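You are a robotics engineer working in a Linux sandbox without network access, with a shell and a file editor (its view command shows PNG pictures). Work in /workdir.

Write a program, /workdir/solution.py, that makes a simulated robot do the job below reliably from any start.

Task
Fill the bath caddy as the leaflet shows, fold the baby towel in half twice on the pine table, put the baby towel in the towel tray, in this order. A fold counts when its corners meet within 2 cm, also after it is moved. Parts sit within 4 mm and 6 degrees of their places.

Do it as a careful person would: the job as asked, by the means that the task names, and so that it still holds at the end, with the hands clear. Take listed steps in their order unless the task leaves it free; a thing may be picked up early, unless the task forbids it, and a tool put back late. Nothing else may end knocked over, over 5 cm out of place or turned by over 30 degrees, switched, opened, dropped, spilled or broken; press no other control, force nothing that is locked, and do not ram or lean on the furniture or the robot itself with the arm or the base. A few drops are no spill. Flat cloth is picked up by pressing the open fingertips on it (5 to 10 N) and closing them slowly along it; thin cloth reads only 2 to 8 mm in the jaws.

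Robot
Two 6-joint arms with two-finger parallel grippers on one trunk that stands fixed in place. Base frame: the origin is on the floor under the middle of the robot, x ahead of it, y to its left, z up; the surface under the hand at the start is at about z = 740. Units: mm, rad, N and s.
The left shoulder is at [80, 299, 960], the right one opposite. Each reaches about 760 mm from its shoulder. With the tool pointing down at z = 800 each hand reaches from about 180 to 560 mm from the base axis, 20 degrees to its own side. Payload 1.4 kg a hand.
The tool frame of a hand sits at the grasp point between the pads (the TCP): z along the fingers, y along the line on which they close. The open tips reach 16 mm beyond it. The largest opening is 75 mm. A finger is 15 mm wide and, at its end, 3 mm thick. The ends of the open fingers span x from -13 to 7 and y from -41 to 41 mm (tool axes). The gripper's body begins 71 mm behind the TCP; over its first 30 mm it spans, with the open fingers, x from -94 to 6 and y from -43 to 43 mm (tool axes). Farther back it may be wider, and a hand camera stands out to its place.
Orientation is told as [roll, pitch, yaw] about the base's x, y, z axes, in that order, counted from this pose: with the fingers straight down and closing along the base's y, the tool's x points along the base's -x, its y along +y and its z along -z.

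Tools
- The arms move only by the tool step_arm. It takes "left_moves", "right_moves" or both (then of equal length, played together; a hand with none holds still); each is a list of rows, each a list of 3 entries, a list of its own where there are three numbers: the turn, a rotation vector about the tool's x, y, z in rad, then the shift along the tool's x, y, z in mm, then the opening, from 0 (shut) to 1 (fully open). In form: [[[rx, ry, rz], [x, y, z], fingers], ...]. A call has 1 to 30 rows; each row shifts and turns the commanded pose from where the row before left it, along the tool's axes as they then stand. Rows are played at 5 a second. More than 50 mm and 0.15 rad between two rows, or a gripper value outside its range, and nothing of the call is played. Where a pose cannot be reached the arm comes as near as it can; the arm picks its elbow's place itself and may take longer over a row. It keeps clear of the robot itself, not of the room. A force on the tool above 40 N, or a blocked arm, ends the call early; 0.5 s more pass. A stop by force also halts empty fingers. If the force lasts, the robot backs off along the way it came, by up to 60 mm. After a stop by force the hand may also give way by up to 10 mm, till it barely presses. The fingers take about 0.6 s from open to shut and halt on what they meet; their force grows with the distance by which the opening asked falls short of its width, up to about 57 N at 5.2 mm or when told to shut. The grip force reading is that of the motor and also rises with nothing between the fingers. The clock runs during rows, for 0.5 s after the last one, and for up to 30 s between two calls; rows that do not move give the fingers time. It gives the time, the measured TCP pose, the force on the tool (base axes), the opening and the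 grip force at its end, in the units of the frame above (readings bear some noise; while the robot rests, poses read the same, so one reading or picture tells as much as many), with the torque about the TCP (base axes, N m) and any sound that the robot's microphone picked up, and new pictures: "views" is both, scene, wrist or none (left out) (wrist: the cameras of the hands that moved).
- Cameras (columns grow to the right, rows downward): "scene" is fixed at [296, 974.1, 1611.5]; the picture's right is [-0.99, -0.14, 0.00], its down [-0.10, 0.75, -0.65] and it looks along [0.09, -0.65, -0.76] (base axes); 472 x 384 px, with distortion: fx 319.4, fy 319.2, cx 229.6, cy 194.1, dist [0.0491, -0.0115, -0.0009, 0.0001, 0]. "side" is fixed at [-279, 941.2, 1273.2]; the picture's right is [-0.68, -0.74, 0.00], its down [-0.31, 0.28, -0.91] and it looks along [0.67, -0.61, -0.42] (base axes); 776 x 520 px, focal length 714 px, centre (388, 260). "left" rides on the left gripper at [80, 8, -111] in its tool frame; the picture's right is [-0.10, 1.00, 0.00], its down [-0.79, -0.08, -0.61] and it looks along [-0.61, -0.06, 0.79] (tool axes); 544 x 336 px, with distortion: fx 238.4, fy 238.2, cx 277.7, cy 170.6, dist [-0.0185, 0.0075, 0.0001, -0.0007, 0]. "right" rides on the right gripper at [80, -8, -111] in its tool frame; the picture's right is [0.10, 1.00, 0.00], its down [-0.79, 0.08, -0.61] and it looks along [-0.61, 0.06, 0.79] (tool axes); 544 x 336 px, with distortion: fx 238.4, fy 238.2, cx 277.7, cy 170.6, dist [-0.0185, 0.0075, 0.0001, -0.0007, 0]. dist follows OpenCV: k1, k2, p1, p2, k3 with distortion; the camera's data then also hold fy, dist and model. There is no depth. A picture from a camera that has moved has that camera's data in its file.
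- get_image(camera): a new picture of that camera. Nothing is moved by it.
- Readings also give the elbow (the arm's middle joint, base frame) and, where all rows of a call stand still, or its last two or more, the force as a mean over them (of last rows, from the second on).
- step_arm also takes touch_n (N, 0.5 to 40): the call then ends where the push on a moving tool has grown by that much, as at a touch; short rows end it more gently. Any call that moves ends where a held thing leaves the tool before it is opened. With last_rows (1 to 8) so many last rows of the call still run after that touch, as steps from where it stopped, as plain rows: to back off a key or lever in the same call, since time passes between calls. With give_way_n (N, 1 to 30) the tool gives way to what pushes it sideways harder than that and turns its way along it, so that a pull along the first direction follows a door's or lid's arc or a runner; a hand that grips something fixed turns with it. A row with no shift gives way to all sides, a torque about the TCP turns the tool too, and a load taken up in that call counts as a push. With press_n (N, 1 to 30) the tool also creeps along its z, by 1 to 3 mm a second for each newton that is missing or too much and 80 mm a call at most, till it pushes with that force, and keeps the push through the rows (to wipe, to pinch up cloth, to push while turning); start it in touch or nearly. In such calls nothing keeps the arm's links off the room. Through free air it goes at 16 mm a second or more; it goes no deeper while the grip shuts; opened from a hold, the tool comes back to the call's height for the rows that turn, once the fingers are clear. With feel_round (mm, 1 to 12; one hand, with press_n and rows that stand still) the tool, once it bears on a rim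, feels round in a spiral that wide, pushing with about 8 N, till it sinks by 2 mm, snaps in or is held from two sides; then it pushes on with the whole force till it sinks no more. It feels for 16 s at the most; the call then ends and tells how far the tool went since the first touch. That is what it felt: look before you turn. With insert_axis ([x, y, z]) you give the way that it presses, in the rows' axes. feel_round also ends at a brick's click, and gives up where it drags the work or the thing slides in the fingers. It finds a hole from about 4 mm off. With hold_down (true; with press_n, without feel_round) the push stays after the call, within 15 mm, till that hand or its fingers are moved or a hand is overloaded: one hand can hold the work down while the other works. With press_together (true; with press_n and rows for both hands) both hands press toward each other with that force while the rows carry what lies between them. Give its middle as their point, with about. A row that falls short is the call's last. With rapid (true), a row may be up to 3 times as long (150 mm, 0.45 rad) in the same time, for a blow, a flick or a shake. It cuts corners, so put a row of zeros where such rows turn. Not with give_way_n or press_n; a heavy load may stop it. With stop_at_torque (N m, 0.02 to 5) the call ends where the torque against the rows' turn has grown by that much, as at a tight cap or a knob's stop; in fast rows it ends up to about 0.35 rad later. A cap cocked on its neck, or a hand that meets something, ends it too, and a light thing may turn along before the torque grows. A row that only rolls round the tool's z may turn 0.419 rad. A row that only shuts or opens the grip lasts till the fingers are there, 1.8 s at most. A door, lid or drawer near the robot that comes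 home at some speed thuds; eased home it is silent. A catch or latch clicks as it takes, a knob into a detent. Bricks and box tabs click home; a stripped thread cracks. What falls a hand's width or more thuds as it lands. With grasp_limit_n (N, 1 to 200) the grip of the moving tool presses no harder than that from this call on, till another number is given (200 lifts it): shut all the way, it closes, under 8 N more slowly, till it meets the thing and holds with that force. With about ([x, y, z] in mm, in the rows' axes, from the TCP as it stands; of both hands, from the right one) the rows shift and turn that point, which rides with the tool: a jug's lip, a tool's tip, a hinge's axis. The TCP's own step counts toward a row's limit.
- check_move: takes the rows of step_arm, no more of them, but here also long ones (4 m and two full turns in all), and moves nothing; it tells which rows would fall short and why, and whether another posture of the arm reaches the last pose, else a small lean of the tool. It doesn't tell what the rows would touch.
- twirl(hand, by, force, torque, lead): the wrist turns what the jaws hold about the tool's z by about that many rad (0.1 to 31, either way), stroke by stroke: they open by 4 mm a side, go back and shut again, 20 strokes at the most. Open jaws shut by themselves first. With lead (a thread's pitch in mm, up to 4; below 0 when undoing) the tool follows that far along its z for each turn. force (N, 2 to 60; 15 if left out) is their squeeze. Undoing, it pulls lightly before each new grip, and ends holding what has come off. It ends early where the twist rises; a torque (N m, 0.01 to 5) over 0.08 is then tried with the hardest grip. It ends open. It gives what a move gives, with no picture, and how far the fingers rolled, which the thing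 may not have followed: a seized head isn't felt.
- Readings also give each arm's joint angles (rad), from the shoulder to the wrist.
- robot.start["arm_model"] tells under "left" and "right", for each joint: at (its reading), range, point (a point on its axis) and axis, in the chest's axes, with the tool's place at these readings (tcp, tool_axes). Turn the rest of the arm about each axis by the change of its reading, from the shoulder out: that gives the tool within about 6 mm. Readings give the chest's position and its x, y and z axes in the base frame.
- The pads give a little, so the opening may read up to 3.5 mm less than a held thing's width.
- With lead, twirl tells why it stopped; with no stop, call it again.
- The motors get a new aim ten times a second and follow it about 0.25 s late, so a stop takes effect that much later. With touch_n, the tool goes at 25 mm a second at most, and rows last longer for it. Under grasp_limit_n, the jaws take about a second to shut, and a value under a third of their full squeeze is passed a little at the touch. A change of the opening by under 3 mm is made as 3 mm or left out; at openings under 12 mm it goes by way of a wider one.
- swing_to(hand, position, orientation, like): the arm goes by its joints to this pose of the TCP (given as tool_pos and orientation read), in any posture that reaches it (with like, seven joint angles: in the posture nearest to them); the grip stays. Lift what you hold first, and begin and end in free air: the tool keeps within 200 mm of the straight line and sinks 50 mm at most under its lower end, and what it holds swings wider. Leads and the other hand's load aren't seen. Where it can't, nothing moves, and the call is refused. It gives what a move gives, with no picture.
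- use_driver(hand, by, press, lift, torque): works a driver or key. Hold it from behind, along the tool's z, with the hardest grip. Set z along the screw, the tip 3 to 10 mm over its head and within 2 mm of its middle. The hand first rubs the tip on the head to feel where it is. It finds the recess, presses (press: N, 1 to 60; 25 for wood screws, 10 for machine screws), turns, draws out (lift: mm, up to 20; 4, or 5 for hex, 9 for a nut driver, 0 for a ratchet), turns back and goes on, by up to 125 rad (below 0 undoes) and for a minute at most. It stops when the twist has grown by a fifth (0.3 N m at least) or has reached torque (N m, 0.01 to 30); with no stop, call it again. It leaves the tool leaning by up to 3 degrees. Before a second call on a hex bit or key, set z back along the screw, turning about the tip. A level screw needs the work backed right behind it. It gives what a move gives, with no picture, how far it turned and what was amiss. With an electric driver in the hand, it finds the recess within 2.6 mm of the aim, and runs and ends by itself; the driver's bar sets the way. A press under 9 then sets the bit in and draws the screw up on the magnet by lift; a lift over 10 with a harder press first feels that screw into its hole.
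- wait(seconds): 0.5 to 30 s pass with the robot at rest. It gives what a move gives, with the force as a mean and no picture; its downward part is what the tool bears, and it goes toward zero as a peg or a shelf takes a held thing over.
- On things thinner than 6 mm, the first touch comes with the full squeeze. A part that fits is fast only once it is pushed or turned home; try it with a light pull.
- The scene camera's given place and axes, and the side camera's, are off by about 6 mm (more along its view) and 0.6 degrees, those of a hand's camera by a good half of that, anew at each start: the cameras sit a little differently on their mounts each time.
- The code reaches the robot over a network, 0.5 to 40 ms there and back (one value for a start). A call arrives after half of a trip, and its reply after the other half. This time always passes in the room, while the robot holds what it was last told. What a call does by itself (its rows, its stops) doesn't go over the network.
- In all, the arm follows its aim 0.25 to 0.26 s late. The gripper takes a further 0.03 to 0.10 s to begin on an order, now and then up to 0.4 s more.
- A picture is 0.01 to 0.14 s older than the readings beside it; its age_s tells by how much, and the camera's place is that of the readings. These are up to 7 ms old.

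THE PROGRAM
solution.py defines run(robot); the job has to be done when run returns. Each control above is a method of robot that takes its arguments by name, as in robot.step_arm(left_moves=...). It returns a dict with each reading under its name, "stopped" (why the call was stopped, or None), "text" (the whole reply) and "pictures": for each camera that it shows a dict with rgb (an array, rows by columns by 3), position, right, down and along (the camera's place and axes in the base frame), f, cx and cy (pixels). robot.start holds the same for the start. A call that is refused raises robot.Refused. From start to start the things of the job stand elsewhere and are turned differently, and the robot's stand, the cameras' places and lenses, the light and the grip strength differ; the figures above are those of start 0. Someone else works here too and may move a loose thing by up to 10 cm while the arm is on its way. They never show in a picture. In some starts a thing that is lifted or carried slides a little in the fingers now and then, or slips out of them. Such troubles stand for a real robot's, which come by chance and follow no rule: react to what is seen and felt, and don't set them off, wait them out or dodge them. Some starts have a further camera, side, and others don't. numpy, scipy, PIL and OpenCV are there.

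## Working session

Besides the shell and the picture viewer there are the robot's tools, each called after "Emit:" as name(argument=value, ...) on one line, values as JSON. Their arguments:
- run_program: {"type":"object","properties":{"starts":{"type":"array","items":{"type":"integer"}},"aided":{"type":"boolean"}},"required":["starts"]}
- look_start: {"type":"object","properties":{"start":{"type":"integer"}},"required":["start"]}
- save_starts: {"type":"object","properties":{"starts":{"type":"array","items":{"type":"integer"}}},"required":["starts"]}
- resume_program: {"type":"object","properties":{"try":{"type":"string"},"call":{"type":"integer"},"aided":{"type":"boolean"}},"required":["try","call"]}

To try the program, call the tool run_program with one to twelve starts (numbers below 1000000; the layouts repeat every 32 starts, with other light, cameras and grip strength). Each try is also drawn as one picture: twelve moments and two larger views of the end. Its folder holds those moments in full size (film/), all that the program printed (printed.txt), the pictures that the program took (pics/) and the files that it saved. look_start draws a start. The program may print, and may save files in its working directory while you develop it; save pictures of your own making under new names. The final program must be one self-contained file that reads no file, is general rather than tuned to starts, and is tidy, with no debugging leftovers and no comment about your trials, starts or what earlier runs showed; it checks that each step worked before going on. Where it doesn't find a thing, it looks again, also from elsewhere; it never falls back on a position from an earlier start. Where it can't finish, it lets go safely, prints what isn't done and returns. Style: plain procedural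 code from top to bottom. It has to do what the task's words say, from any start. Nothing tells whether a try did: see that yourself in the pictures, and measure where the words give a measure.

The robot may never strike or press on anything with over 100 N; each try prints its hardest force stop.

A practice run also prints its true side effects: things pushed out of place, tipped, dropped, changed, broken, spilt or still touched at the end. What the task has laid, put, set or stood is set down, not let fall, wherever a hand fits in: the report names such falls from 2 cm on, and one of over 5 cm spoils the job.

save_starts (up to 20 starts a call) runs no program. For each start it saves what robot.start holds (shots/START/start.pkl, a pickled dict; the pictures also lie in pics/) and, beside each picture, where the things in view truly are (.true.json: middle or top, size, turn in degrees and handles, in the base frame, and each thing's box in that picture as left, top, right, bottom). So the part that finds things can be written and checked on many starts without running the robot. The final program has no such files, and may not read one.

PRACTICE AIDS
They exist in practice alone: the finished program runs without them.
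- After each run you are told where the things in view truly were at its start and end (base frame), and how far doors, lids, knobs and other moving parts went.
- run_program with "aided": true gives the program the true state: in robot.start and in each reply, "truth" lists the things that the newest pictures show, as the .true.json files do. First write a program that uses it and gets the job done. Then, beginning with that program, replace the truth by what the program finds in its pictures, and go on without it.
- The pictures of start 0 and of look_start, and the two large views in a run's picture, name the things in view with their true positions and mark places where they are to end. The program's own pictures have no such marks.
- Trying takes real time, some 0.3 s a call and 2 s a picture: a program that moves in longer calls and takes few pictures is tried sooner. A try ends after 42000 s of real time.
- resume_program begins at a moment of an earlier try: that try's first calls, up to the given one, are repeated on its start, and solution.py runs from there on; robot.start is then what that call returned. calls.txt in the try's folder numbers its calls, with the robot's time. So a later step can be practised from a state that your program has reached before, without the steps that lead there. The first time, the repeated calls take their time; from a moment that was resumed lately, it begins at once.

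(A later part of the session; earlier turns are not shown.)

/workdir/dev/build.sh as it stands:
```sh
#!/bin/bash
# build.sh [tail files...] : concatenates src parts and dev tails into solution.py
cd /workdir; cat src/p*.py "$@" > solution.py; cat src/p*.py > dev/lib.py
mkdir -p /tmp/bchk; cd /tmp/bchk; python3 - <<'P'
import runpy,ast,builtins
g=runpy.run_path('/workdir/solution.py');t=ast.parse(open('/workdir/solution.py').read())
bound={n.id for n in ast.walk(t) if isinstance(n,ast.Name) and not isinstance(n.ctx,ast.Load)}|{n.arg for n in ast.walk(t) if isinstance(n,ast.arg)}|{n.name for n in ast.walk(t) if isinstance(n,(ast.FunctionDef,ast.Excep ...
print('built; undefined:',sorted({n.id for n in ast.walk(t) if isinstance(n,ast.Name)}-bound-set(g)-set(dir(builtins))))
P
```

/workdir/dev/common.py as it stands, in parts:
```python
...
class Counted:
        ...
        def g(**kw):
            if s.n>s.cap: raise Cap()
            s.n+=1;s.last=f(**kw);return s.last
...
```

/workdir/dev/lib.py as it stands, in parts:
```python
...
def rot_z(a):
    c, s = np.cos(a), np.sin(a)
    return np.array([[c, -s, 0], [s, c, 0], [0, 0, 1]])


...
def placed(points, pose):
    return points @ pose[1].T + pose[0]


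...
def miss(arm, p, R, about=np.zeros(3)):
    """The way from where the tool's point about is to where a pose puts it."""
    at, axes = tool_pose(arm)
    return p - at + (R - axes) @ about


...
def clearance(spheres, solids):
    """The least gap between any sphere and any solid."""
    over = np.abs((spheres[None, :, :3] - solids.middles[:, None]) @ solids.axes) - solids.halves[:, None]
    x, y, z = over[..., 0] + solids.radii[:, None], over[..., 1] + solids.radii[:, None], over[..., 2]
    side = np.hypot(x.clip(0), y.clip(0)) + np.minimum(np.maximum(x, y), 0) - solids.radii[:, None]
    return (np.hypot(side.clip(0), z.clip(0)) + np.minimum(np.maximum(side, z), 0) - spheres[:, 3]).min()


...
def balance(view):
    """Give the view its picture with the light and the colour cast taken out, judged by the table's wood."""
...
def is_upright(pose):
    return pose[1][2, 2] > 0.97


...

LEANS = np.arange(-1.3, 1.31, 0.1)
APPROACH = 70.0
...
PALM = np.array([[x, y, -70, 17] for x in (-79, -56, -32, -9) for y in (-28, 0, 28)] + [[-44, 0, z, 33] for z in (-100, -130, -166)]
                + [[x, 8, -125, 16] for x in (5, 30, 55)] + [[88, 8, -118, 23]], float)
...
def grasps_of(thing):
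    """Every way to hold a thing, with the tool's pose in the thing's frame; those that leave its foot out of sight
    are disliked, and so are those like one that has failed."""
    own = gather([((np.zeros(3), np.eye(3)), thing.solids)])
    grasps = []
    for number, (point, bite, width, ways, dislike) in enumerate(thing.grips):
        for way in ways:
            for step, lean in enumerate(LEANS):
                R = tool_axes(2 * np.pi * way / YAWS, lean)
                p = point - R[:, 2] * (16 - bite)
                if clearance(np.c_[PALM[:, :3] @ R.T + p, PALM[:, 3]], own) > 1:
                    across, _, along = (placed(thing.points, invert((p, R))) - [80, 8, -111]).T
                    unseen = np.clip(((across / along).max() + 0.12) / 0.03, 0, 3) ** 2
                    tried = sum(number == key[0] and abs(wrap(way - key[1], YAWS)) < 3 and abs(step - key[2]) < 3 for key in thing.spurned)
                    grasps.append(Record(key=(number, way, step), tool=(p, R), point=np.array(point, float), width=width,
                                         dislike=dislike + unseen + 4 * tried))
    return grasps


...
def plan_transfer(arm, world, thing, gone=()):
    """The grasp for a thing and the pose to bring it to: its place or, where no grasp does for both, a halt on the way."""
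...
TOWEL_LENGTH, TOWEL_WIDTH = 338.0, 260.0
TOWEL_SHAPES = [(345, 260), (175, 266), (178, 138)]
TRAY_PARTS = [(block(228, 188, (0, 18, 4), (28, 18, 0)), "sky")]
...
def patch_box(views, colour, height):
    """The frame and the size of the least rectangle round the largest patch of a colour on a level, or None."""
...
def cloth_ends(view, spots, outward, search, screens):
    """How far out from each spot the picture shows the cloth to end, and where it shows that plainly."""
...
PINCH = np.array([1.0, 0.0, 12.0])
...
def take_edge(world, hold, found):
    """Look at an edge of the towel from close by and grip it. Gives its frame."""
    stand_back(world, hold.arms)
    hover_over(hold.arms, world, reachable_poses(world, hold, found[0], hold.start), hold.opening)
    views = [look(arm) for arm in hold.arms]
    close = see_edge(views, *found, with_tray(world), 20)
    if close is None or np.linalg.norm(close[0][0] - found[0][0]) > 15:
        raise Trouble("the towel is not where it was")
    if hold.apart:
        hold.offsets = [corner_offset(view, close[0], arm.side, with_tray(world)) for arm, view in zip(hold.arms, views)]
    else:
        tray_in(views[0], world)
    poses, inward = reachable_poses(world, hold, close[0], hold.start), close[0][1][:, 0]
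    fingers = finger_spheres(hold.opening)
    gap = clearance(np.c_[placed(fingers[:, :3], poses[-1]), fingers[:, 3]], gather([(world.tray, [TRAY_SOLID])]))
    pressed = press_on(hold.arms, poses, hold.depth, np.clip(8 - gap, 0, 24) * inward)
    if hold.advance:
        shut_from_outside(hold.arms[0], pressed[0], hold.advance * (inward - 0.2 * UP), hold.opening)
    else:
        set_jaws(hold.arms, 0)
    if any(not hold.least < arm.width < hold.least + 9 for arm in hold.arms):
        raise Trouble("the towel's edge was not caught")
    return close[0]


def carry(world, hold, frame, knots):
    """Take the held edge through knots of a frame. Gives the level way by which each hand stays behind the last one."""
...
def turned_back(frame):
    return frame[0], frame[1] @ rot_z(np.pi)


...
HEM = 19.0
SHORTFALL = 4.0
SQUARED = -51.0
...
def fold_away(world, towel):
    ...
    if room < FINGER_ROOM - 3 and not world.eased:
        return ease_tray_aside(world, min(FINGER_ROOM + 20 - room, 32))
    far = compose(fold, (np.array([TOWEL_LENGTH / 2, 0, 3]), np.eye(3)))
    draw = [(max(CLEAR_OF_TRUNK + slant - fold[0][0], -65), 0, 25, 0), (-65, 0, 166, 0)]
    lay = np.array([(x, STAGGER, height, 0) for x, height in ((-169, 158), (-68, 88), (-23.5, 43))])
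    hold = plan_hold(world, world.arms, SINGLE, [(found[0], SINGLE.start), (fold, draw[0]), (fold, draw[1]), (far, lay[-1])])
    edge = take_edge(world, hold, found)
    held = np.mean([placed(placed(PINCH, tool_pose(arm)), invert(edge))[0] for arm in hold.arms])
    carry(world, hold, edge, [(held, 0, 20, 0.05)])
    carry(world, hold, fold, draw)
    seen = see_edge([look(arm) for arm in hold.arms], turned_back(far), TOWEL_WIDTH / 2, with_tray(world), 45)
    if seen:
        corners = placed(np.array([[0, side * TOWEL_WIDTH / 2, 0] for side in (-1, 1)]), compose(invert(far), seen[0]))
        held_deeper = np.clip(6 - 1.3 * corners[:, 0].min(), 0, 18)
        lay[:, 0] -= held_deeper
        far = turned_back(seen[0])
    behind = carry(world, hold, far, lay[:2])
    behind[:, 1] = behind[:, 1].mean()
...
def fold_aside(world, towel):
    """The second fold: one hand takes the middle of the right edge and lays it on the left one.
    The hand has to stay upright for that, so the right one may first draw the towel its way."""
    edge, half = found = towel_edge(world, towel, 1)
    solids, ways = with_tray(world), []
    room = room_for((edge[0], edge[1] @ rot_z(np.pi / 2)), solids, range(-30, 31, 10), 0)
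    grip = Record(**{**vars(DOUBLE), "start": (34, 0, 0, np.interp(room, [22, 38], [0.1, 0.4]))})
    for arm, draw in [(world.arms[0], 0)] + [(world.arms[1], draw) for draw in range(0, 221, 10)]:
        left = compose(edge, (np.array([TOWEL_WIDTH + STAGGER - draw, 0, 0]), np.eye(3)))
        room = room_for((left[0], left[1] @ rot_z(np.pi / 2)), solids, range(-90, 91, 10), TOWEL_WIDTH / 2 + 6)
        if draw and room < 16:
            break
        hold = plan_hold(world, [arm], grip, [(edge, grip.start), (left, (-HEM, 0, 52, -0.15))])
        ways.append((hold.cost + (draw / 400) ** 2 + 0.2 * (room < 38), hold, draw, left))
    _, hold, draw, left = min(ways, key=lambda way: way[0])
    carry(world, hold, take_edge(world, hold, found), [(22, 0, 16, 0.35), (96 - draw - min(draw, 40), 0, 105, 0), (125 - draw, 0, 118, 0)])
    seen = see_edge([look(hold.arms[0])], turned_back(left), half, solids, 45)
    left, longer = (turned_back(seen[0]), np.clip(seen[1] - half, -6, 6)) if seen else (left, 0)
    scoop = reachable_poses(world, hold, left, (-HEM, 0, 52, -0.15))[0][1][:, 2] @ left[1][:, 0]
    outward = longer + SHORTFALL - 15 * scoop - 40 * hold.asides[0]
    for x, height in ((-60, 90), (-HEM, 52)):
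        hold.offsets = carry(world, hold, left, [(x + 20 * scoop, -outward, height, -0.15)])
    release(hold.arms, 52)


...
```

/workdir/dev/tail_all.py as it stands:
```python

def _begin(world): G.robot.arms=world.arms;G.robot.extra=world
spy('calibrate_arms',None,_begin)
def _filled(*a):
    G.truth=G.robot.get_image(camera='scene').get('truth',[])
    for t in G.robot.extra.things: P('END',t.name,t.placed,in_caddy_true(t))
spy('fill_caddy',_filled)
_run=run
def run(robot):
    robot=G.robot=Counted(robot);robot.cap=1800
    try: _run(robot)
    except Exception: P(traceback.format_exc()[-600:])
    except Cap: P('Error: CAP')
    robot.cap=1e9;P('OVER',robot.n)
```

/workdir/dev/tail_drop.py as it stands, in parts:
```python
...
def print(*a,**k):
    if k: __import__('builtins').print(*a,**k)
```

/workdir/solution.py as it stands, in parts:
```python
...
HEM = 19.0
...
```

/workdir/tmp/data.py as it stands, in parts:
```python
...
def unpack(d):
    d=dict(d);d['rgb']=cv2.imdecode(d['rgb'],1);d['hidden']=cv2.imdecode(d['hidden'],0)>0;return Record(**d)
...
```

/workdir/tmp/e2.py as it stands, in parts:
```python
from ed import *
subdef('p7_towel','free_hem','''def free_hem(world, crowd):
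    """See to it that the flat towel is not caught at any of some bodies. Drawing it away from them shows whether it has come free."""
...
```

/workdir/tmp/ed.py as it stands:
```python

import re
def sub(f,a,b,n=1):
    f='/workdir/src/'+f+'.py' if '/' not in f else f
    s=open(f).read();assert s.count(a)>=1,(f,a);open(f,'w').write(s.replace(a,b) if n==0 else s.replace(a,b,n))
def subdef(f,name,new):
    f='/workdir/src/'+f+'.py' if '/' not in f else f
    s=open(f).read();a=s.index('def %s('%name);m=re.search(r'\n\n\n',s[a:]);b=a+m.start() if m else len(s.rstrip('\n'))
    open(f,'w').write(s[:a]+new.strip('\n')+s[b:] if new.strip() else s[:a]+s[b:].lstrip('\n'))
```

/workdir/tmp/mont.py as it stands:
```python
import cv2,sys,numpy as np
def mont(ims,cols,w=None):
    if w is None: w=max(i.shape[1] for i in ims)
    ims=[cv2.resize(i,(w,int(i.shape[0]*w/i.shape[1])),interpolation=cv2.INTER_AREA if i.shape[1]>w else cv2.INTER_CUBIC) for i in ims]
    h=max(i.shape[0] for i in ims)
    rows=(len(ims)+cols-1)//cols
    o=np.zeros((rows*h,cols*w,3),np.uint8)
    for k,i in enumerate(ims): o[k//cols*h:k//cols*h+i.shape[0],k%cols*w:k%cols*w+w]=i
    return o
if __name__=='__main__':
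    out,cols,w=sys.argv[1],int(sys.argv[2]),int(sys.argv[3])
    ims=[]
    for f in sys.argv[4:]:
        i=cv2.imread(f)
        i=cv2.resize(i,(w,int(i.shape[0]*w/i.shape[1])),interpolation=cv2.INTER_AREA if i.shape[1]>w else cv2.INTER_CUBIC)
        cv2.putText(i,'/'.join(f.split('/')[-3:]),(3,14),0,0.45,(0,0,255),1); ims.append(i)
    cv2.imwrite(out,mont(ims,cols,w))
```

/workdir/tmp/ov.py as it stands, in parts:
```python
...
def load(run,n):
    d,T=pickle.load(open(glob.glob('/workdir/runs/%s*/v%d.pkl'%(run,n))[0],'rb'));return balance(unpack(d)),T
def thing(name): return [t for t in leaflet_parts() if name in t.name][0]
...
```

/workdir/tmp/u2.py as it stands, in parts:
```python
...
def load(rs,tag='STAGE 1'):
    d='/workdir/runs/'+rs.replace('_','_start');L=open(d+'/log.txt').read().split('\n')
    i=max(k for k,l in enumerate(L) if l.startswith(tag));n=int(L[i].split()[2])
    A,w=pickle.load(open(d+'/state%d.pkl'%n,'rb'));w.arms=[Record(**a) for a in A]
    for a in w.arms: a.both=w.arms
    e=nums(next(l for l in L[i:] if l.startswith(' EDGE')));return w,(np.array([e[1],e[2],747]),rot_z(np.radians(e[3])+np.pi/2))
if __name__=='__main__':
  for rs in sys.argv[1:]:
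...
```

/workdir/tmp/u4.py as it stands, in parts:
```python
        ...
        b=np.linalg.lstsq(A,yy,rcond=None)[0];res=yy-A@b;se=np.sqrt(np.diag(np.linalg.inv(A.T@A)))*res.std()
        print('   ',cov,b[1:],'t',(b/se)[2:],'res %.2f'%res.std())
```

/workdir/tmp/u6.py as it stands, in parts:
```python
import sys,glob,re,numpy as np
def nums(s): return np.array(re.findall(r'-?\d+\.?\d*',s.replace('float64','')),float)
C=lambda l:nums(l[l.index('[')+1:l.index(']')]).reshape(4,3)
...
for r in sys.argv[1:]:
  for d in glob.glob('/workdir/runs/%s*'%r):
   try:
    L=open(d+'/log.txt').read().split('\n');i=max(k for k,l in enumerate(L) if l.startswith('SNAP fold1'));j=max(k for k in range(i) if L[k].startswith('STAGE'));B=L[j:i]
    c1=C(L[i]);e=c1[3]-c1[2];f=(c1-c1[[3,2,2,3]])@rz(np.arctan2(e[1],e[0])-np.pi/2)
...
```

```bash
cd /workdir/tmp && cat > u5.py <<'EOF'
# u5.py RUNS: fold-1 regression
import sys,re,glob,numpy as np,pickle
np.set_printoptions(precision=2,suppress=True,linewidth=200)
def nums(s): return np.array(re.findall(r'-?\d+\.?\d*',s.replace('float64','')),float)
C=lambda l:nums(l[l.index('[')+1:l.index(']')]).reshape(4,3)
rows=[]
for run in sys.argv[1:]:
  for d in sorted(glob.glob('/workdir/runs/%s*'%run),key=lambda d:int(d.split('start')[-1])):
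    L=open(d+'/log.txt').read().split('\n');S=open(d+'/solution.py').read()
    ks=[i for i,l in enumerate(L) if l.startswith('SNAP fold1')]
    if not ks: continue
    i=ks[-1];c1=C(L[i]);e=c1[3]-c1[2];a=np.arctan2(e[1],e[0])-np.pi/2;R=np.array([[np.cos(a),-np.sin(a),0],[np.sin(a),np.cos(a),0],[0,0,1]])
    if abs((c1[0]-c1[3])[0])>25: continue
    j=max(k for k in range(i) if L[k].startswith('STAGE'));B=L[j:i]
    n=nums(next(l for l in B if l.startswith(' GRIP')));co=[nums(l) for l in B if l.startswith(' CORNER')];ca=[nums(l) for l in B if l.startswith(' CARRY')]
    if len(co)!=4: continue
    sn=[C(l) for l in B if l.startswith('SNAP')];flat=[C(l) for l in L[:j] if l.startswith('SNAP')][-1]
    st=float(re.search(r'STAGGER = (\S+)',S)[1]);x1=float(re.search(r'\((-[\d.]+), 43\)',S)[1])
    l,r=((c1[0]-c1[3])@R),((c1[1]-c1[2])@R);k=sn[-1];kl,kr=(k[0]-k[3])@R,(k[1]-k[2])@R
    rows.append(dict(run=int(run),start=int(d.split('start')[-1]),st=st,x1=x1,Lx=l[0],Ly=l[1],Rx=r[0],Ry=r[1],kLx=kl[0],kLy=kl[1],kRx=kr[0],kRy=kr[1],wl=n[1],wr=n[2],al=n[3],ar=n[4],
      plx=n[7],ply=n[8],prx=n[12],pry=n[13],glx=co[0][3],gly=co[0][4],grx=co[1][3],gry=co[1][4],flx=co[2][3],fly=co[2][4],frx=co[3][3],fry=co[3][4],
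      oly=co[2][2],ory=co[3][2],ogl=co[0][2],ogr=co[1][2],mlx=ca[-1][2],mly=ca[-1][3],mrx=ca[-1][8],mry=ca[-1][9],bly=ca[-2][3],bry=ca[-2][9],yaw=np.degrees(a),far=c1[2:,0].mean(),y=c1[2:,1].mean(),
      fm=((sn[-1]-sn[-2])[2:,1]).mean(),gs=(sn[0]-flat)[:2,1].mean()))
c={k:np.array([r[k] for r in rows]) for k in rows[0]};pickle.dump(c,open('f1c.pkl','wb'));print(len(rows))
m=lambda a:(c[a.replace('?','l')]+c[a.replace('?','r')])/2
c.update(py=m('p?y'),gy=m('g?y'),fy=m('f?y'),my=m('m?y'),by=m('b?y'),px=m('p?x'),gx=m('g?x'),fx=m('f?x'),mx=m('m?x'),w=m('w?'),dw=c['wl']-c['wr'],a=m('a?'),oy=m('o?y'),og=m('og?'))
def reg(name,y,covs):
    print(name,'mean %.1f std %.2f'%(y.mean(),y.std()))
    for cov in covs:
        cov=cov.split();A=np.c_[np.ones(len(y)),np.array([c[k] for k in cov]).T];b=np.linalg.lstsq(A,y,rcond=None)[0];res=y-A@b;se=np.sqrt(np.diag(np.linalg.inv(A.T@A)))*res.std()
        print('   ',' '.join('%s(%.1f+-%.1f):%.2f t%.1f'%(k,c[k].mean(),c[k].std(),x,x/s) for k,x,s in zip(cov,b[1:],se[1:])),'res %.2f'%res.std())
if __name__=='__main__':
  reg('d',(c['Ly']+c['Ry'])/2-c['st'],['py','gy','fy','my','dw','a','yaw','y','far','fm','gs','oy','og','py gy fy my','py gy fy my dw a yaw y'])
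  reg('kd',(c['kLy']+c['kRy'])/2-c['st'],['py gy fy my'])
  reg('x',(c['Lx']+c['Rx'])/2-c['x1'],['px gx fx mx w'])
EOF
python u5.py 118 119 130 131 134 135 136 137
```

```text
81
d mean 0.5 std 3.36
    py(-0.1+-0.8):-0.95 t-2.1 res 3.27
    gy(1.5+-1.5):-0.15 t-0.6 res 3.35
    fy(0.6+-1.3):-0.94 t-3.6 res 3.11
    my(-0.1+-1.3):0.67 t2.4 res 3.24
    dw(0.5+-0.7):0.10 t0.2 res 3.36
    a(0.1+-0.1):2.97 t0.9 res 3.34
    yaw(-0.3+-4.2):-0.01 t-0.1 res 3.36
    y(45.7+-44.8):0.01 t1.3 res 3.32
    far(455.1+-8.4):0.01 t0.1 res 3.36
    fm(0.0+-0.1):1.41 t0.5 res 3.35
    gs(2.9+-3.4):0.06 t0.5 res 3.35
    oy(-1.1+-1.5):-0.11 t-0.4 res 3.36
    og(-0.0+-0.8):0.28 t0.6 res 3.35
    py(-0.1+-0.8):-0.91 t-2.1 gy(1.5+-1.5):0.14 t0.6 fy(0.6+-1.3):-0.87 t-3.1 my(-0.1+-1.3):0.63 t2.4 res 2.93
    py(-0.1+-0.8):-0.78 t-1.8 gy(1.5+-1.5):0.18 t0.7 fy(0.6+-1.3):-0.85 t-3.0 my(-0.1+-1.3):0.86 t2.7 dw(0.5+-0.7):0.15 t0.3 a(0.1+-0.1):5.54 t1.7 yaw(-0.3+-4.2):0.04 t0.5 y(45.7+-44.8):-0.00 t-0.1 res 2.87
kd mean 1.9 std 2.74
    py(-0.1+-0.8):-1.56 t-5.1 gy(1.5+-1.5):0.16 t0.9 fy(0.6+-1.3):-0.78 t-3.8 my(-0.1+-1.3):0.27 t1.4 res 2.13
x mean 26.9 std 3.06
    px(-2.2+-0.7):-0.28 t-0.6 gx(-0.1+-1.6):-0.16 t-0.4 fx(-1.3+-1.7):-0.20 t-0.5 mx(3.3+-1.4):0.44 t1.9 w(2.7+-0.4):-0.96 t-1.0 res 2.89
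```

```bash
cd /workdir/tmp && python u4.py 118 119 130 131 134 135 136 137 >/dev/null; cat > u6.py <<'EOF'
import numpy as np,pickle,re,glob
X=np.load('tw.npy');names='run start aside sc draw w Lx Ly Rx Ry gx gy t2x t2y t3x t3y t4x t4y e2x e2y e3x e3y e4x e4y'.split();c={n:X[:,i] for i,n in enumerate(names)}
SH={118:5.5,119:4.5,130:4.5,131:4.5,134:4,135:5,136:5};HE={118:22.5,119:21.5,130:21.5,131:21.5,134:21.5}
c['out']=np.array([SH.get(r,4)-(0 if r<135 else .25 if r<137 else .15)*s-(40*a if r>=137 else 0) for r,s,a in zip(c['run'],c['sc'],c['aside'])])
c['hem']=np.array([HE.get(r,19) for r in c['run']]);c['d']=(c['Ly']+c['Ry'])/2;c['x']=(c['Lx']+c['Rx'])/2
E=[]
nums=lambda s:np.array(re.findall(r'-?\d+\.?\d*',s.replace('float64','')),float)
for r,s in zip(c['run'],c['start']):
    L=open('/workdir/runs/%03d_start%d/log.txt'%(r,s)).read().split('\n');i=[k for k,l in enumerate(L) if l.startswith('SNAP fold2')][-1];j=max(k for k in range(i) if L[k].startswith('STAGE'))
    e=[nums(l) for l in L[j:i] if l.startswith(' EDGE')];box=nums([l for l in L[:j] if l.startswith(' BOX')][-1]);g=nums(next(l for l in L[j:i] if l.startswith(' GRIP')));ca=[nums(l) for l in L[j:i] if l.startswith(' CARRY')]
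    E.append([e[0][3],e[0][4],e[1][3],e[1][4],e[2][3] if len(e[2])>6 else e[1][3],e[2][4] if len(e[2])>6 else e[1][4],box[3],box[4],box[5],g[6],g[7],ca[-1][2],ca[-1][3]])
for k,v in zip('yw0 h0 yw1 h1 yw2 h2 byaw bx by gpx gpy mx my'.split(),np.array(E).T): c[k]=v
c['dy']=c['yw2']-c['yw1'];c['longer']=np.clip(c['h2']-c['h0'],-6,6);c['dh']=c['h1']-c['h0']
def reg(name,y,covs):
    print(name,'mean %.1f std %.2f'%(y.mean(),y.std()))
    for cov in covs:
        cov=cov.split();A=np.c_[np.ones(len(y)),np.array([c[k] for k in cov]).T];b=np.linalg.lstsq(A,y,rcond=None)[0];res=y-A@b;se=np.sqrt(np.diag(np.linalg.inv(A.T@A)))*res.std()
        print('   ',' '.join('%s(%.1f+-%.1f):%.2f t%.1f'%(k,c[k].mean(),c[k].std(),x,x/s) for k,x,s in zip(cov,b[1:],se[1:])),'res %.2f'%res.std())
if __name__=='__main__':
  print(len(X))
  reg('t3x',c['t3x']-c['out'],['d x','d x gpx mx longer dh','by dy gpx mx longer dh'])
  reg('e4x',c['e4x']-c['out'],['d x','d x gpx mx longer dh','by dy gpx mx longer dh'])
  reg('t4y',c['t4y']+c['hem'],['d x','d x gpy my w','by dy gpy my w'])
  reg('d',c['d'],['by','dy','by dy'])
EOF
python u6.py
```

```text
67
t3x mean -6.2 std 4.90
    d(11.8+-3.7):-0.31 t-2.2 x(1.2+-2.9):0.82 t4.6 res 4.21
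    d(11.8+-3.7):-0.28 t-2.0 x(1.2+-2.9):0.93 t5.4 gpx(-2.1+-0.9):-0.34 t-0.6 mx(0.7+-1.6):0.94 t3.2 longer(-0.2+-0.7):-0.97 t-1.4 dh(-0.0+-0.1):5.53 t0.6 res 3.85
    by(269.4+-2.9):0.19 t1.0 dy(0.9+-1.6):-0.26 t-0.7 gpx(-2.1+-0.9):-0.86 t-1.3 mx(0.7+-1.6):0.58 t1.6 longer(-0.2+-0.7):-0.22 t-0.2 dh(-0.0+-0.1):12.67 t1.1 res 4.63
e4x mean -1.0 std 5.81
    d(11.8+-3.7):-0.83 t-5.1 x(1.2+-2.9):-0.06 t-0.3 res 4.92
    d(11.8+-3.7):-0.88 t-5.5 x(1.2+-2.9):-0.04 t-0.2 gpx(-2.1+-0.9):-1.52 t-2.4 mx(0.7+-1.6):0.69 t2.0 longer(-0.2+-0.7):-0.47 t-0.6 dh(-0.0+-0.1):-13.55 t-1.2 res 4.51
    by(269.4+-2.9):-0.74 t-3.4 dy(0.9+-1.6):-0.44 t-1.0 gpx(-2.1+-0.9):-1.51 t-2.2 mx(0.7+-1.6):0.87 t2.3 longer(-0.2+-0.7):-0.27 t-0.3 dh(-0.0+-0.1):-1.39 t-0.1 res 4.95
t4y mean 19.6 std 5.08
    d(11.8+-3.7):0.83 t6.2 x(1.2+-2.9):0.14 t0.8 res 4.00
    d(11.8+-3.7):0.77 t6.2 x(1.2+-2.9):0.09 t0.6 gpy(-0.2+-0.9):1.71 t3.3 my(-0.7+-1.5):0.32 t1.0 w(4.3+-0.6):-0.52 t-0.7 res 3.65
    by(269.4+-2.9):0.80 t4.8 dy(0.9+-1.6):0.33 t0.9 gpy(-0.2+-0.9):1.61 t2.9 my(-0.7+-1.5):0.19 t0.5 w(4.3+-0.6):-1.27 t-1.4 res 3.92
d mean 11.8 std 3.70
    by(269.4+-2.9):0.84 t7.4 res 2.74
    dy(0.9+-1.6):0.09 t0.3 res 3.69
    by(269.4+-2.9):0.85 t7.4 dy(0.9+-1.6):-0.06 t-0.3 res 2.74
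```

```bash
cd /workdir/tmp && cat > u7.py <<'EOF'
from ov import *
from u6 import c,reg,nums
import re,os
out=[]
for r,s in zip(c['run'],c['start']):
    d='/workdir/runs/%03d_start%d'%(r,s);L=open(d+'/log.txt').read().split('\n');i=[k for k,l in enumerate(L) if l.startswith('SNAP fold2')][-1];j=max(k for k in range(i) if L[k].startswith('STAGE'))
    n=int(nums([l for l in L[:j] if l.startswith(' BOX')][-1])[0]);ns=[k for k in sorted(int(f.split('/v')[-1][:-4]) for f in glob.glob(d+'/v*.pkl')) if k<=n][-4:]
    if len(ns)<4: out.append(None);continue
    views=[balance(unpack(pickle.load(open(d+'/v%d.pkl'%k,'rb'))[0])) for k in ns]
    frame,size=patch_box(views,'purple',7);xs=np.arange(-72,73,8.);ys=np.arange(-120,121,10.);W=[];H=[]
    for v in views:
        e=[cloth_ends(v,placed(np.array([[x,side*135,7] for x in xs]),frame),side*frame[1][:,1],20,None) for side in (1,-1)]
        W.append([np.where(p,135+f,np.nan) for f,p in e])
        e=[cloth_ends(v,placed(np.array([[side*87,y,7] for y in ys]),frame),side*frame[1][:,0],20,None) for side in (1,-1)]
        H.append([np.where(p,87+f,np.nan) for f,p in e])
    out.append((np.array(W),np.array(H),size))
pickle.dump(out,open('u7.pkl','wb'))
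EOF
python u7.py; cat > u8.py <<'EOF'
import pickle,numpy as np,warnings,u6
warnings.simplefilter('ignore');np.set_printoptions(precision=1,suppress=True,linewidth=200)
from u6 import c,reg
O=pickle.load(open('u7.pkl','rb'));ok=np.array([o is not None for o in O]);print(ok.sum())
for k in c: c[k]=c[k][ok]
W=np.array([o[0] for o in O if o]);H=np.array([o[1] for o in O if o])
print('seen',np.isfinite(W).mean((0,3)).ravel(),np.isfinite(H).mean((0,3)).ravel())
w=W.sum(2);print(np.nanmean(w,(0,1)))
def fill(a): return np.where(np.isfinite(a),a,np.nanmean(a))
wa=np.nanmean(W,1).sum(1);ha=np.nanmean(H,1).sum(1)
c['far']=fill(np.nanmean(w[:,:,-5:],(1,2)));c['near']=fill(np.nanmean(w[:,:,:5],(1,2)));c['fa']=fill(np.nanmean(wa[:,-5:],1));c['na']=fill(np.nanmean(wa[:,:5],1))
c['hl']=fill(np.nanmean(ha[:,-5:],1));c['hr']=fill(np.nanmean(ha[:,:5],1))
for v in range(4): c['f%d'%v]=fill(np.nanmean(w[:,v,-5:],1))
reg('d',c['d'],['far','far near','fa na','fa na hl hr'])
reg('x',c['x'],['hl hr','fa na hl hr'])
reg('e4x',c['e4x']-c['out'],['fa na hl hr gpx','fa gpx'])
reg('t4x',c['t4x']-c['out'],['fa na hl hr gpx','fa gpx'])
reg('t4y',c['t4y']+c['hem'],['fa na hl hr gpy','fa gpy'])
reg('t3y',c['t3y']+c['hem'],['fa na hl hr gpy','fa gpy w'])
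EOF
python u8.py
```

```text
67
seen [0.6 1.  1.  0.8 0.7 0.9 0.7 0.6] [0.7 1.  0.6 1.  1.  0.  1.  0. ]
[262.2 261.2 259.  257.6 257.6 258.  258.5 259.  259.4 259.9 260.6 261.  261.4 261.8 262.3 263.1 264.1 264.9 263.9]
d mean 11.8 std 3.70
    far(263.8+-3.2):0.85 t8.6 res 2.55
    far(263.8+-3.2):0.91 t9.0 near(259.5+-1.5):-0.43 t-2.0 res 2.48
    fa(262.3+-3.0):0.98 t9.1 na(259.6+-1.5):-0.52 t-2.5 res 2.46
    fa(262.3+-3.0):0.90 t8.1 na(259.6+-1.5):-0.46 t-2.2 hl(166.3+-2.3):-0.06 t-0.5 hr(167.3+-2.0):-0.36 t-2.4 res 2.36
x mean 1.2 std 2.91
    hl(166.3+-2.3):0.84 t8.0 hr(167.3+-2.0):-0.50 t-4.1 res 1.98
    fa(262.3+-3.0):0.02 t0.2 na(259.6+-1.5):-0.23 t-1.3 hl(166.3+-2.3):0.87 t7.8 hr(167.3+-2.0):-0.50 t-4.0 res 1.95
e4x mean -1.0 std 5.81
    fa(262.3+-3.0):-0.70 t-2.9 na(259.6+-1.5):-0.12 t-0.3 hl(166.3+-2.3):0.23 t0.8 hr(167.3+-2.0):0.40 t1.2 gpx(-2.1+-0.9):-1.37 t-2.0 res 5.03
    fa(262.3+-3.0):-0.83 t-4.0 gpx(-2.1+-0.9):-1.58 t-2.3 res 5.10
t4x mean -12.3 std 6.08
    fa(262.3+-3.0):-0.55 t-2.0 na(259.6+-1.5):-0.24 t-0.5 hl(166.3+-2.3):0.17 t0.5 hr(167.3+-2.0):0.27 t0.7 gpx(-2.1+-0.9):-0.55 t-0.7 res 5.69
    fa(262.3+-3.0):-0.66 t-2.8 gpx(-2.1+-0.9):-0.67 t-0.9 res 5.73
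t4y mean 19.6 std 5.08
    fa(262.3+-3.0):0.84 t4.6 na(259.6+-1.5):0.14 t0.4 hl(166.3+-2.3):-0.11 t-0.5 hr(167.3+-2.0):-0.22 t-0.9 gpy(-0.2+-0.9):1.95 t3.6 res 3.83
    fa(262.3+-3.0):0.92 t5.8 gpy(-0.2+-0.9):1.99 t3.7 res 3.86
t3y mean 28.8 std 4.07
    fa(262.3+-3.0):0.10 t0.6 na(259.6+-1.5):0.13 t0.4 hl(166.3+-2.3):-0.17 t-0.8 hr(167.3+-2.0):0.02 t0.1 gpy(-0.2+-0.9):1.85 t3.5 res 3.70
    fa(262.3+-3.0):0.15 t0.9 gpy(-0.2+-0.9):1.80 t3.5 w(4.3+-0.6):-0.07 t-0.1 res 3.72
```

```bash
cd /workdir/tmp && cat > st3.py <<'EOF'
# st3.py: after u4.py RUNS; pooled risks with exact parameters and compensation
import re,itertools,numpy as np
from u6 import c
np.set_printoptions(precision=1,suppress=True,linewidth=200)
n=len(c['run']);S={r:open(__import__('glob').glob('/workdir/runs/%03d_*/solution.py'%r)[0]).read() for r in set(c['run'])}
st=np.array([float(re.search(r'STAGGER = (\S+)',S[r])[1]) for r in c['run']]);x1=np.array([float(re.search(r'\((-[\d.]+), 43\)',S[r])[1]) for r in c['run']])
z=np.zeros(n);X=np.array([[[z,z],[c['Lx'],c['Ly']],[c['Rx'],c['Ry']],[z,z]]]+[[[z,z]]+[[c[s+k+'x'],c[s+k+'y']] for k in '234'] for s in 'te']).transpose(3,0,1,2)
def effect(x,d,x2,y2):
    F=[[z,z],[x-.65*d,d],[x+.65*d,d],[z,z]];D=[[z,z],F[1],[x2+.85*x-.3*d,y2],[x2-.83*d,y2+.83*d]]
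    E=[[z,z],[F[1][0],.15*d+.15*y2],[D[2][0],.35*y2],[D[3][0],.7*D[3][1]]];return np.array([F,D,E]).transpose(3,0,1,2)
def risks(X):
    G=np.linalg.norm(X[:,:,:,None]-X[:,:,None],axis=4);s=lambda m:(1/(1+np.exp(-(m-20)/1.2))).mean()
    al=G.max((2,3));ma=np.max([G[:,:,i,(i+1)%4] for i in range(4)],0)
    return np.array([s(G[:,0,0].max(1)),s(al[:,1:].max(1)),s(al[:,2]),s(ma[:,1:].max(1)),s(ma[:,2])])
def world(X1,ST,SH,HEM,kx,ky,kg):
    ex=np.clip(c['by']+ST-st-269,-7,7)
    out=SH-.15*c['sc']-40*c['aside']+kx*ex+kg*(c['gpx']+2.1);hem=HEM+ky*ex+1.5*kg*c['gpy']
    return X+effect(X1-x1,ST-st,out-c['out'],c['hem']-hem)
Wt=[.06,.32,.26,.22,.14]
for K in ((0,0,0),(.7,.45,0),(.7,.45,1),(.9,.7,1),(.7,.2,1)):
    res=[(risks(world(*p,*K))@Wt,p) for p in itertools.product((-28,-26.5,-25,-23.5,-22),(9,10.5,12,13.5),(1,2.5,4,5.5,7),(17.5,19,20.5,22))]
    for v,p in sorted(res)[:2]+[r for r in res if r[1]==(-23.5,10.5,4,19) and not K[0]]: print(K,'%.3f'%v,p,100*risks(world(*p,*K)))
EOF
python st3.py
```

```text
(0, 0, 0) 0.125 (-22, 10.5, 1, 17.5) [33.6 18.2  4.2 14.6  2.8]
(0, 0, 0) 0.127 (-22, 10.5, 2.5, 17.5) [33.6 18.1  5.7 13.5  3.4]
(0, 0, 0) 0.143 (-23.5, 10.5, 4, 19) [28.3 19.  11.  12.6  6.1]
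(0.7, 0.45, 0) 0.121 (-22, 10.5, 1, 19) [33.6 17.1  4.5 13.6  3.3]
(0.7, 0.45, 0) 0.122 (-22, 10.5, 2.5, 17.5) [33.6 17.8  4.9 12.6  3.2]
(0.7, 0.45, 1) 0.111 (-23.5, 10.5, 1, 19) [28.3 15.6  5.2 11.5  3.6]
(0.7, 0.45, 1) 0.112 (-22, 10.5, 1, 19) [33.6 15.8  4.  12.   2.8]
(0.9, 0.7, 1) 0.114 (-22, 10.5, 1, 19) [33.6 16.5  3.8 12.3  2.7]
(0.9, 0.7, 1) 0.114 (-23.5, 10.5, 1, 19) [28.3 16.5  5.  11.9  3.5]
(0.7, 0.2, 1) 0.112 (-23.5, 10.5, 1, 19) [28.3 15.5  5.4 11.7  3.8]
(0.7, 0.2, 1) 0.112 (-23.5, 10.5, 2.5, 17.5) [28.3 16.3  5.9 10.4  3.6]
```

```bash
cd /workdir/tmp && sed -i 's/^for K in/if __name__=="__main__":\n  for K in/; s/^    res=\[(risks(world/    res=[(risks(world/' st3.py && cat > u9.py <<'EOF'
from st3 import *
Y=world(-23.5,10.5,2,18.5,.7,.3,1);G=np.linalg.norm(Y[:,:,:,None]-Y[:,:,None],axis=4).max((2,3))
print(Y.mean(0)[1:,1:].ravel(),'\n',Y.std(0)[1:,1:].ravel())
for k in np.argsort(-G[:,1:].max(1))[:16]:
    print(int(c['run'][k]),int(c['start'][k]),int(c['start'][k])%32,G[k].round(),'raw R',X[k,0,2],'t',X[k,1,1:].ravel().astype(int),'-> t',Y[k,1,2:].ravel().round().astype(int),'e',Y[k,2,3].round(),'w',c['w'][k],'draw',c['draw'][k],'sc',c['sc'][k])
EOF
python u9.py
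```

```text
[-1.9  6.9 -0.3 10.8 -7.9  0.9 -2.5  1.9 -0.6  3.4  3.4 -7.2] 
 [3.1 2.5 5.  3.8 5.7 4.2 2.7 1.3 5.1 1.7 5.1 3. ]
119 71 7 [26. 26. 10.] raw R [19. 17.] t [  0  12   0  14 -19   8] -> t [ -1  14 -21   6] e [-5. -8.] w 5.0 draw 150.0 sc 4.0
118 57 25 [27. 24. 12.] raw R [20. 18.] t [ 3  7 12  5 -8 -3] -> t [ 10  13 -11   3] e [ 8. -8.] w 3.7 draw 120.0 sc -5.0
137 359 7 [ 8. 13. 23.] raw R [2. 8.] t [-1  4  5  7  3 -6] -> t [ 4  8  2 -5] e [ 17. -10.] w 5.0 draw 170.0 sc -5.0
137 375 23 [22. 22. 10.] raw R [14. 17.] t [ -6   9  -6  17 -21   9] -> t [ -6  16 -21   8] e [-8. -6.] w 5.0 draw 150.0 sc -10.0
137 361 9 [ 9. 14. 21.] raw R [3. 9.] t [-2  4  0  6 -3 -8] -> t [-3  8 -6 -6] e [  5. -15.] w 4.0 draw 160.0 sc -14.0
130 103 7 [13. 16. 21.] raw R [ 4. 14.] t [-7  9 -3  8 -3 -6] -> t [-1 13 -3 -3] e [  7. -14.] w 4.5 draw 150.0 sc 4.0
131 97 1 [20. 20. 11.] raw R [11. 17.] t [ -7  11  -8  19 -17   9] -> t [ -3  20 -14   8] e [-4. -8.] w 3.9 draw 150.0 sc -14.0
118 55 23 [10. 20. 10.] raw R [ 4. 10.] t [-8  7 -5 13 -8  1] -> t [ -5  19 -10   6] e [ 0. -5.] w 3.8 draw 120.0 sc -9.0
135 310 22 [14. 20. 14.] raw R [ 5. 12.] t [ -5   7  -7  10 -18  -5] -> t [ -8  12 -20  -3] e [ -8. -10.] w 5.0 draw 160.0 sc 0.0
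134 295 7 [17. 12. 20.] raw R [ 2. 17.] t [-11  11  -1  -2  -3  -6] -> t [ 2  3 -3 -1] e [ 11. -11.] w 4.6 draw 170.0 sc -5.0
137 355 3 [ 9. 17. 19.] raw R [5. 7.] t [ 4  2 15 10 11 -3] -> t [13 10  9 -3] e [18. -5.] w 3.9 draw 100.0 sc -14.0
134 278 22 [21. 19. 10.] raw R [ 9. 17.] t [ -4   9   0  15 -12   7] -> t [  1  19 -14  11] e [-0. -4.] w 4.6 draw 160.0 sc 5.0
135 311 23 [26. 19. 14.] raw R [16. 19.] t [ -4  12   0  11 -17   7] -> t [  5   9 -13   5] e [-1. -9.] w 4.6 draw 140.0 sc -4.0
137 360 8 [19. 18.  9.] raw R [ 9. 17.] t [ -5  11  -3  12 -16   9] -> t [ -3  12 -16   9] e [-4.  0.] w 4.6 draw 170.0 sc 0.0
134 275 19 [16. 18. 14.] raw R [ 9. 11.] t [ 1  5 -2  6 -9 -7] -> t [ -1  11 -11  -2] e [  6. -10.] w 4.8 draw 140.0 sc -4.0
134 296 8 [20. 18.  9.] raw R [ 7. 17.] t [ -4   9  -8  13 -14   4] -> t [ -5  17 -14   8] e [-2. -2.] w 4.9 draw 160.0 sc 0.0
```

```bash
cd /workdir/tmp && cat > e1.py <<'EOF'
from ed import *
sub('p7_towel','''    """Look at an edge of the towel from close by and grip it. Gives its frame."""''','''    """Look at an edge of the towel from close by and grip it. Gives its frame, and notes how far astray in it the hands came down."""''')
sub('p7_towel','''    if hold.advance:
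        shut_from''','''    hold.astray = -np.mean([miss(arm, *pose, PINCH) for arm, pose in zip(hold.arms, poses)], 0).clip(-5, 5) @ close[0][1]
    if hold.advance:
        shut_from''')
sub('p7_towel','''    carry(world, hold, edge, [(held, 0, 20, 0.05)])
''','''    lay[:, 1] += hold.astray[1]
    carry(world, hold, edge, [(held, 0, 20, 0.05)])
''')
sub('p7_towel','''    left, longer = (turned_back(seen[0]), np.clip(seen[1] - half, -6, 6)) if seen else (left, 0)
''','''    left = turned_back(seen[0]) if seen else left
''')
sub('p7_towel','''    outward = longer + SHORTFALL - 15 * scoop - 40 * hold.asides[0]
    for x, height in ((-60, 90), (-HEM, 52)):
        hold.offsets = carry(world, hold, left, [(x + 20 * scoop, -outward, height, -0.15)])''','''    wider = np.clip(towel.size[1] - TOWEL_SHAPES[1][1], -7, 7)
    shift = wider * np.array([-0.3, -0.7]) + scoop * np.array([20, 15]) + hold.astray[:2] * [-1.5, 1] + [0, 40 * hold.asides[0] - SHORTFALL]
    for x, height in ((-60, 90), (-HEM, 52)):
        hold.offsets = carry(world, hold, left, [(x + shift[0], shift[1], height, -0.15)])''')
sub('p7_towel','''    The hand has to stay upright for that, so the right one may first draw the towel its way."""''','''    The hand has to stay upright for that, so the right one may first draw the towel its way. Where it lets go
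    allows for the first fold's stagger (a wider towel), for the hand's tilts and for where it gripped."""''')
sub('p7_towel','SHORTFALL = 4.0','SHORTFALL = 4.4')
sub('p7_towel','(175, 266)','(175, 269)')
EOF
python e1.py
python - <<'EOF'
import re
s=open('u6.py').read()
s=s.replace("def reg(","""n8=c['run']>=138;ex=np.clip(c['by']-269,-7,7)
c['out']=c['out']+n8*(-1.5+.7*ex+c['gpx']+2.1);c['hem']=c['hem']+n8*(.3*ex+1.5*c['gpy'])
def reg(""",1);open('u6.py','w').write(s)
EOF
grep -H "left the tool\|slipped" ../runs/*/printed.txt | grep "moving the" | sed -e 's/.*runs.//; s/.printed.txt:While moving the / /; s/: stopped.*//; s/: it slipped.*//' | tr '\n' ';'
```

```text
050_start9 bath foam bottle;051_start23 shampoo bottle;078_start15 massage oil bottle;078_start9 cream jar;093_start34 soap;093_start34 hairbrush;119_start51 cream jar;119_start71 soap;119_start84 hairbrush;130_start101 duck;130_start101 duck;130_start101 duck;135_start302 body milk bottle;135_start309 soap;135_start309 cream jar;135_start339 soap;136_start339 shampoo bottle;137_start360 body milk bottle;137_start363 massage oil bottle;
```

```bash
cd /workdir/tmp && cat > e1.py <<'EOF'
from ed import *
sub('p5_plan','LEANS = np.arange(-1.3, 1.31, 0.1)','LEANS = np.arange(-2.6, 2.61, 0.1)')
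sub('p5_plan','''                if clearance(np.c_[PALM[:, :3] @ R.T + p, PALM[:, 3]], own) > 1:''','''                if (abs(lean) < 1.35 or not is_upright(thing.pose)) and clearance(np.c_[PALM[:, :3] @ R.T + p, PALM[:, 3]], own) > 1:''')
EOF
python e1.py; cd ..; dev/build.sh dev/common.py dev/spy.py dev/spyt.py dev/tail_all.py; cd tmp; cat > f3.py <<'EOF'
from ov import *
import lib,time
d='/workdir/runs/137_start363'
S=pickle.load(open(d+'/state597.pkl','rb'));w=S[1];L=S[0][0]
if isinstance(L,dict): L=Record(**L)
def lying(t,mid,yaw,tip):
    R=rot_z(yaw)@tip;p=np.array([*mid,740.])-R@t.points.mean(0);p[2]=740-(t.points@R[2]).min();return p,R
def chainplan(t):
    s=''
    for k in range(4):
        pl=plan_transfer(L,w,t)
        if np.isinf(pl.cost): return s+'inf'
        s+='%s%d(g%d l%.1f) '%('F' if pl.final else 'U' if is_upright(pl.goal) else 'L',pl.cost,pl.grasp.key[0],LEANS[pl.grasp.key[2]])
        if pl.final: return s
        t.pose=pl.goal
    return s
if __name__=='__main__':
  for i in map(int,sys.argv[1:]):
    t=w.things[i];keep=t.pose
    for mid in ((533,147),(400,640),(480,650)):
        t0=time.time();r=[]
        for yaw in (.48,2,3.6,5.2):
            t.pose=lying(t,mid,yaw,t.fallen[0]);r.append(chainplan(t))
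        print(t.name[:8],mid,'|'.join(r),round(time.time()-t0),flush=True)
    t.pose=keep
EOF
timeout 550 python f3.py 8 > o1.txt & timeout 550 python f3.py 10 9 4 > o2.txt; wait; cat o1.txt o2.txt
```

```text
built; undefined: ['RESUME']
massage  (533, 147) L11(g0 l1.8) F2(g0 l1.1) |L11(g0 l1.8) F2(g0 l1.1) |F12(g1 l-0.9) |F12(g1 l-0.9)  28
massage  (400, 640) F3(g0 l1.1) |L10(g0 l1.8) F2(g0 l1.1) |L11(g0 l1.8) F2(g0 l1.1) |F12(g1 l-0.9)  23
massage  (480, 650) F16(g0 l1.1) |L11(g0 l2.0) F2(g0 l1.1) |L19(g1 l-1.7) F5(g0 l1.1) |F12(g1 l-0.9)  23
thermome (533, 147) inf|inf|inf|inf 2
thermome (400, 640) inf|inf|inf|inf 2
thermome (480, 650) inf|inf|inf|inf 2
hairbrus (533, 147) inf|inf|inf|inf 0
hairbrus (400, 640) inf|inf|inf|inf 0
hairbrus (480, 650) inf|inf|inf|inf 0
duck (533, 147) inf|inf|U55(g2 l-0.6) F12(g1 l0.5) |U48(g2 l-0.5) F12(g1 l0.5)  27
duck (400, 640) U48(g2 l-0.5) F12(g1 l0.5) |inf|inf|U48(g2 l-0.5) F12(g1 l0.5)  28
duck (480, 650) U63(g2 l0.9) F14(g1 l0.4) |inf|inf|U48(g2 l-0.5) F12(g1 l0.5)  29
```

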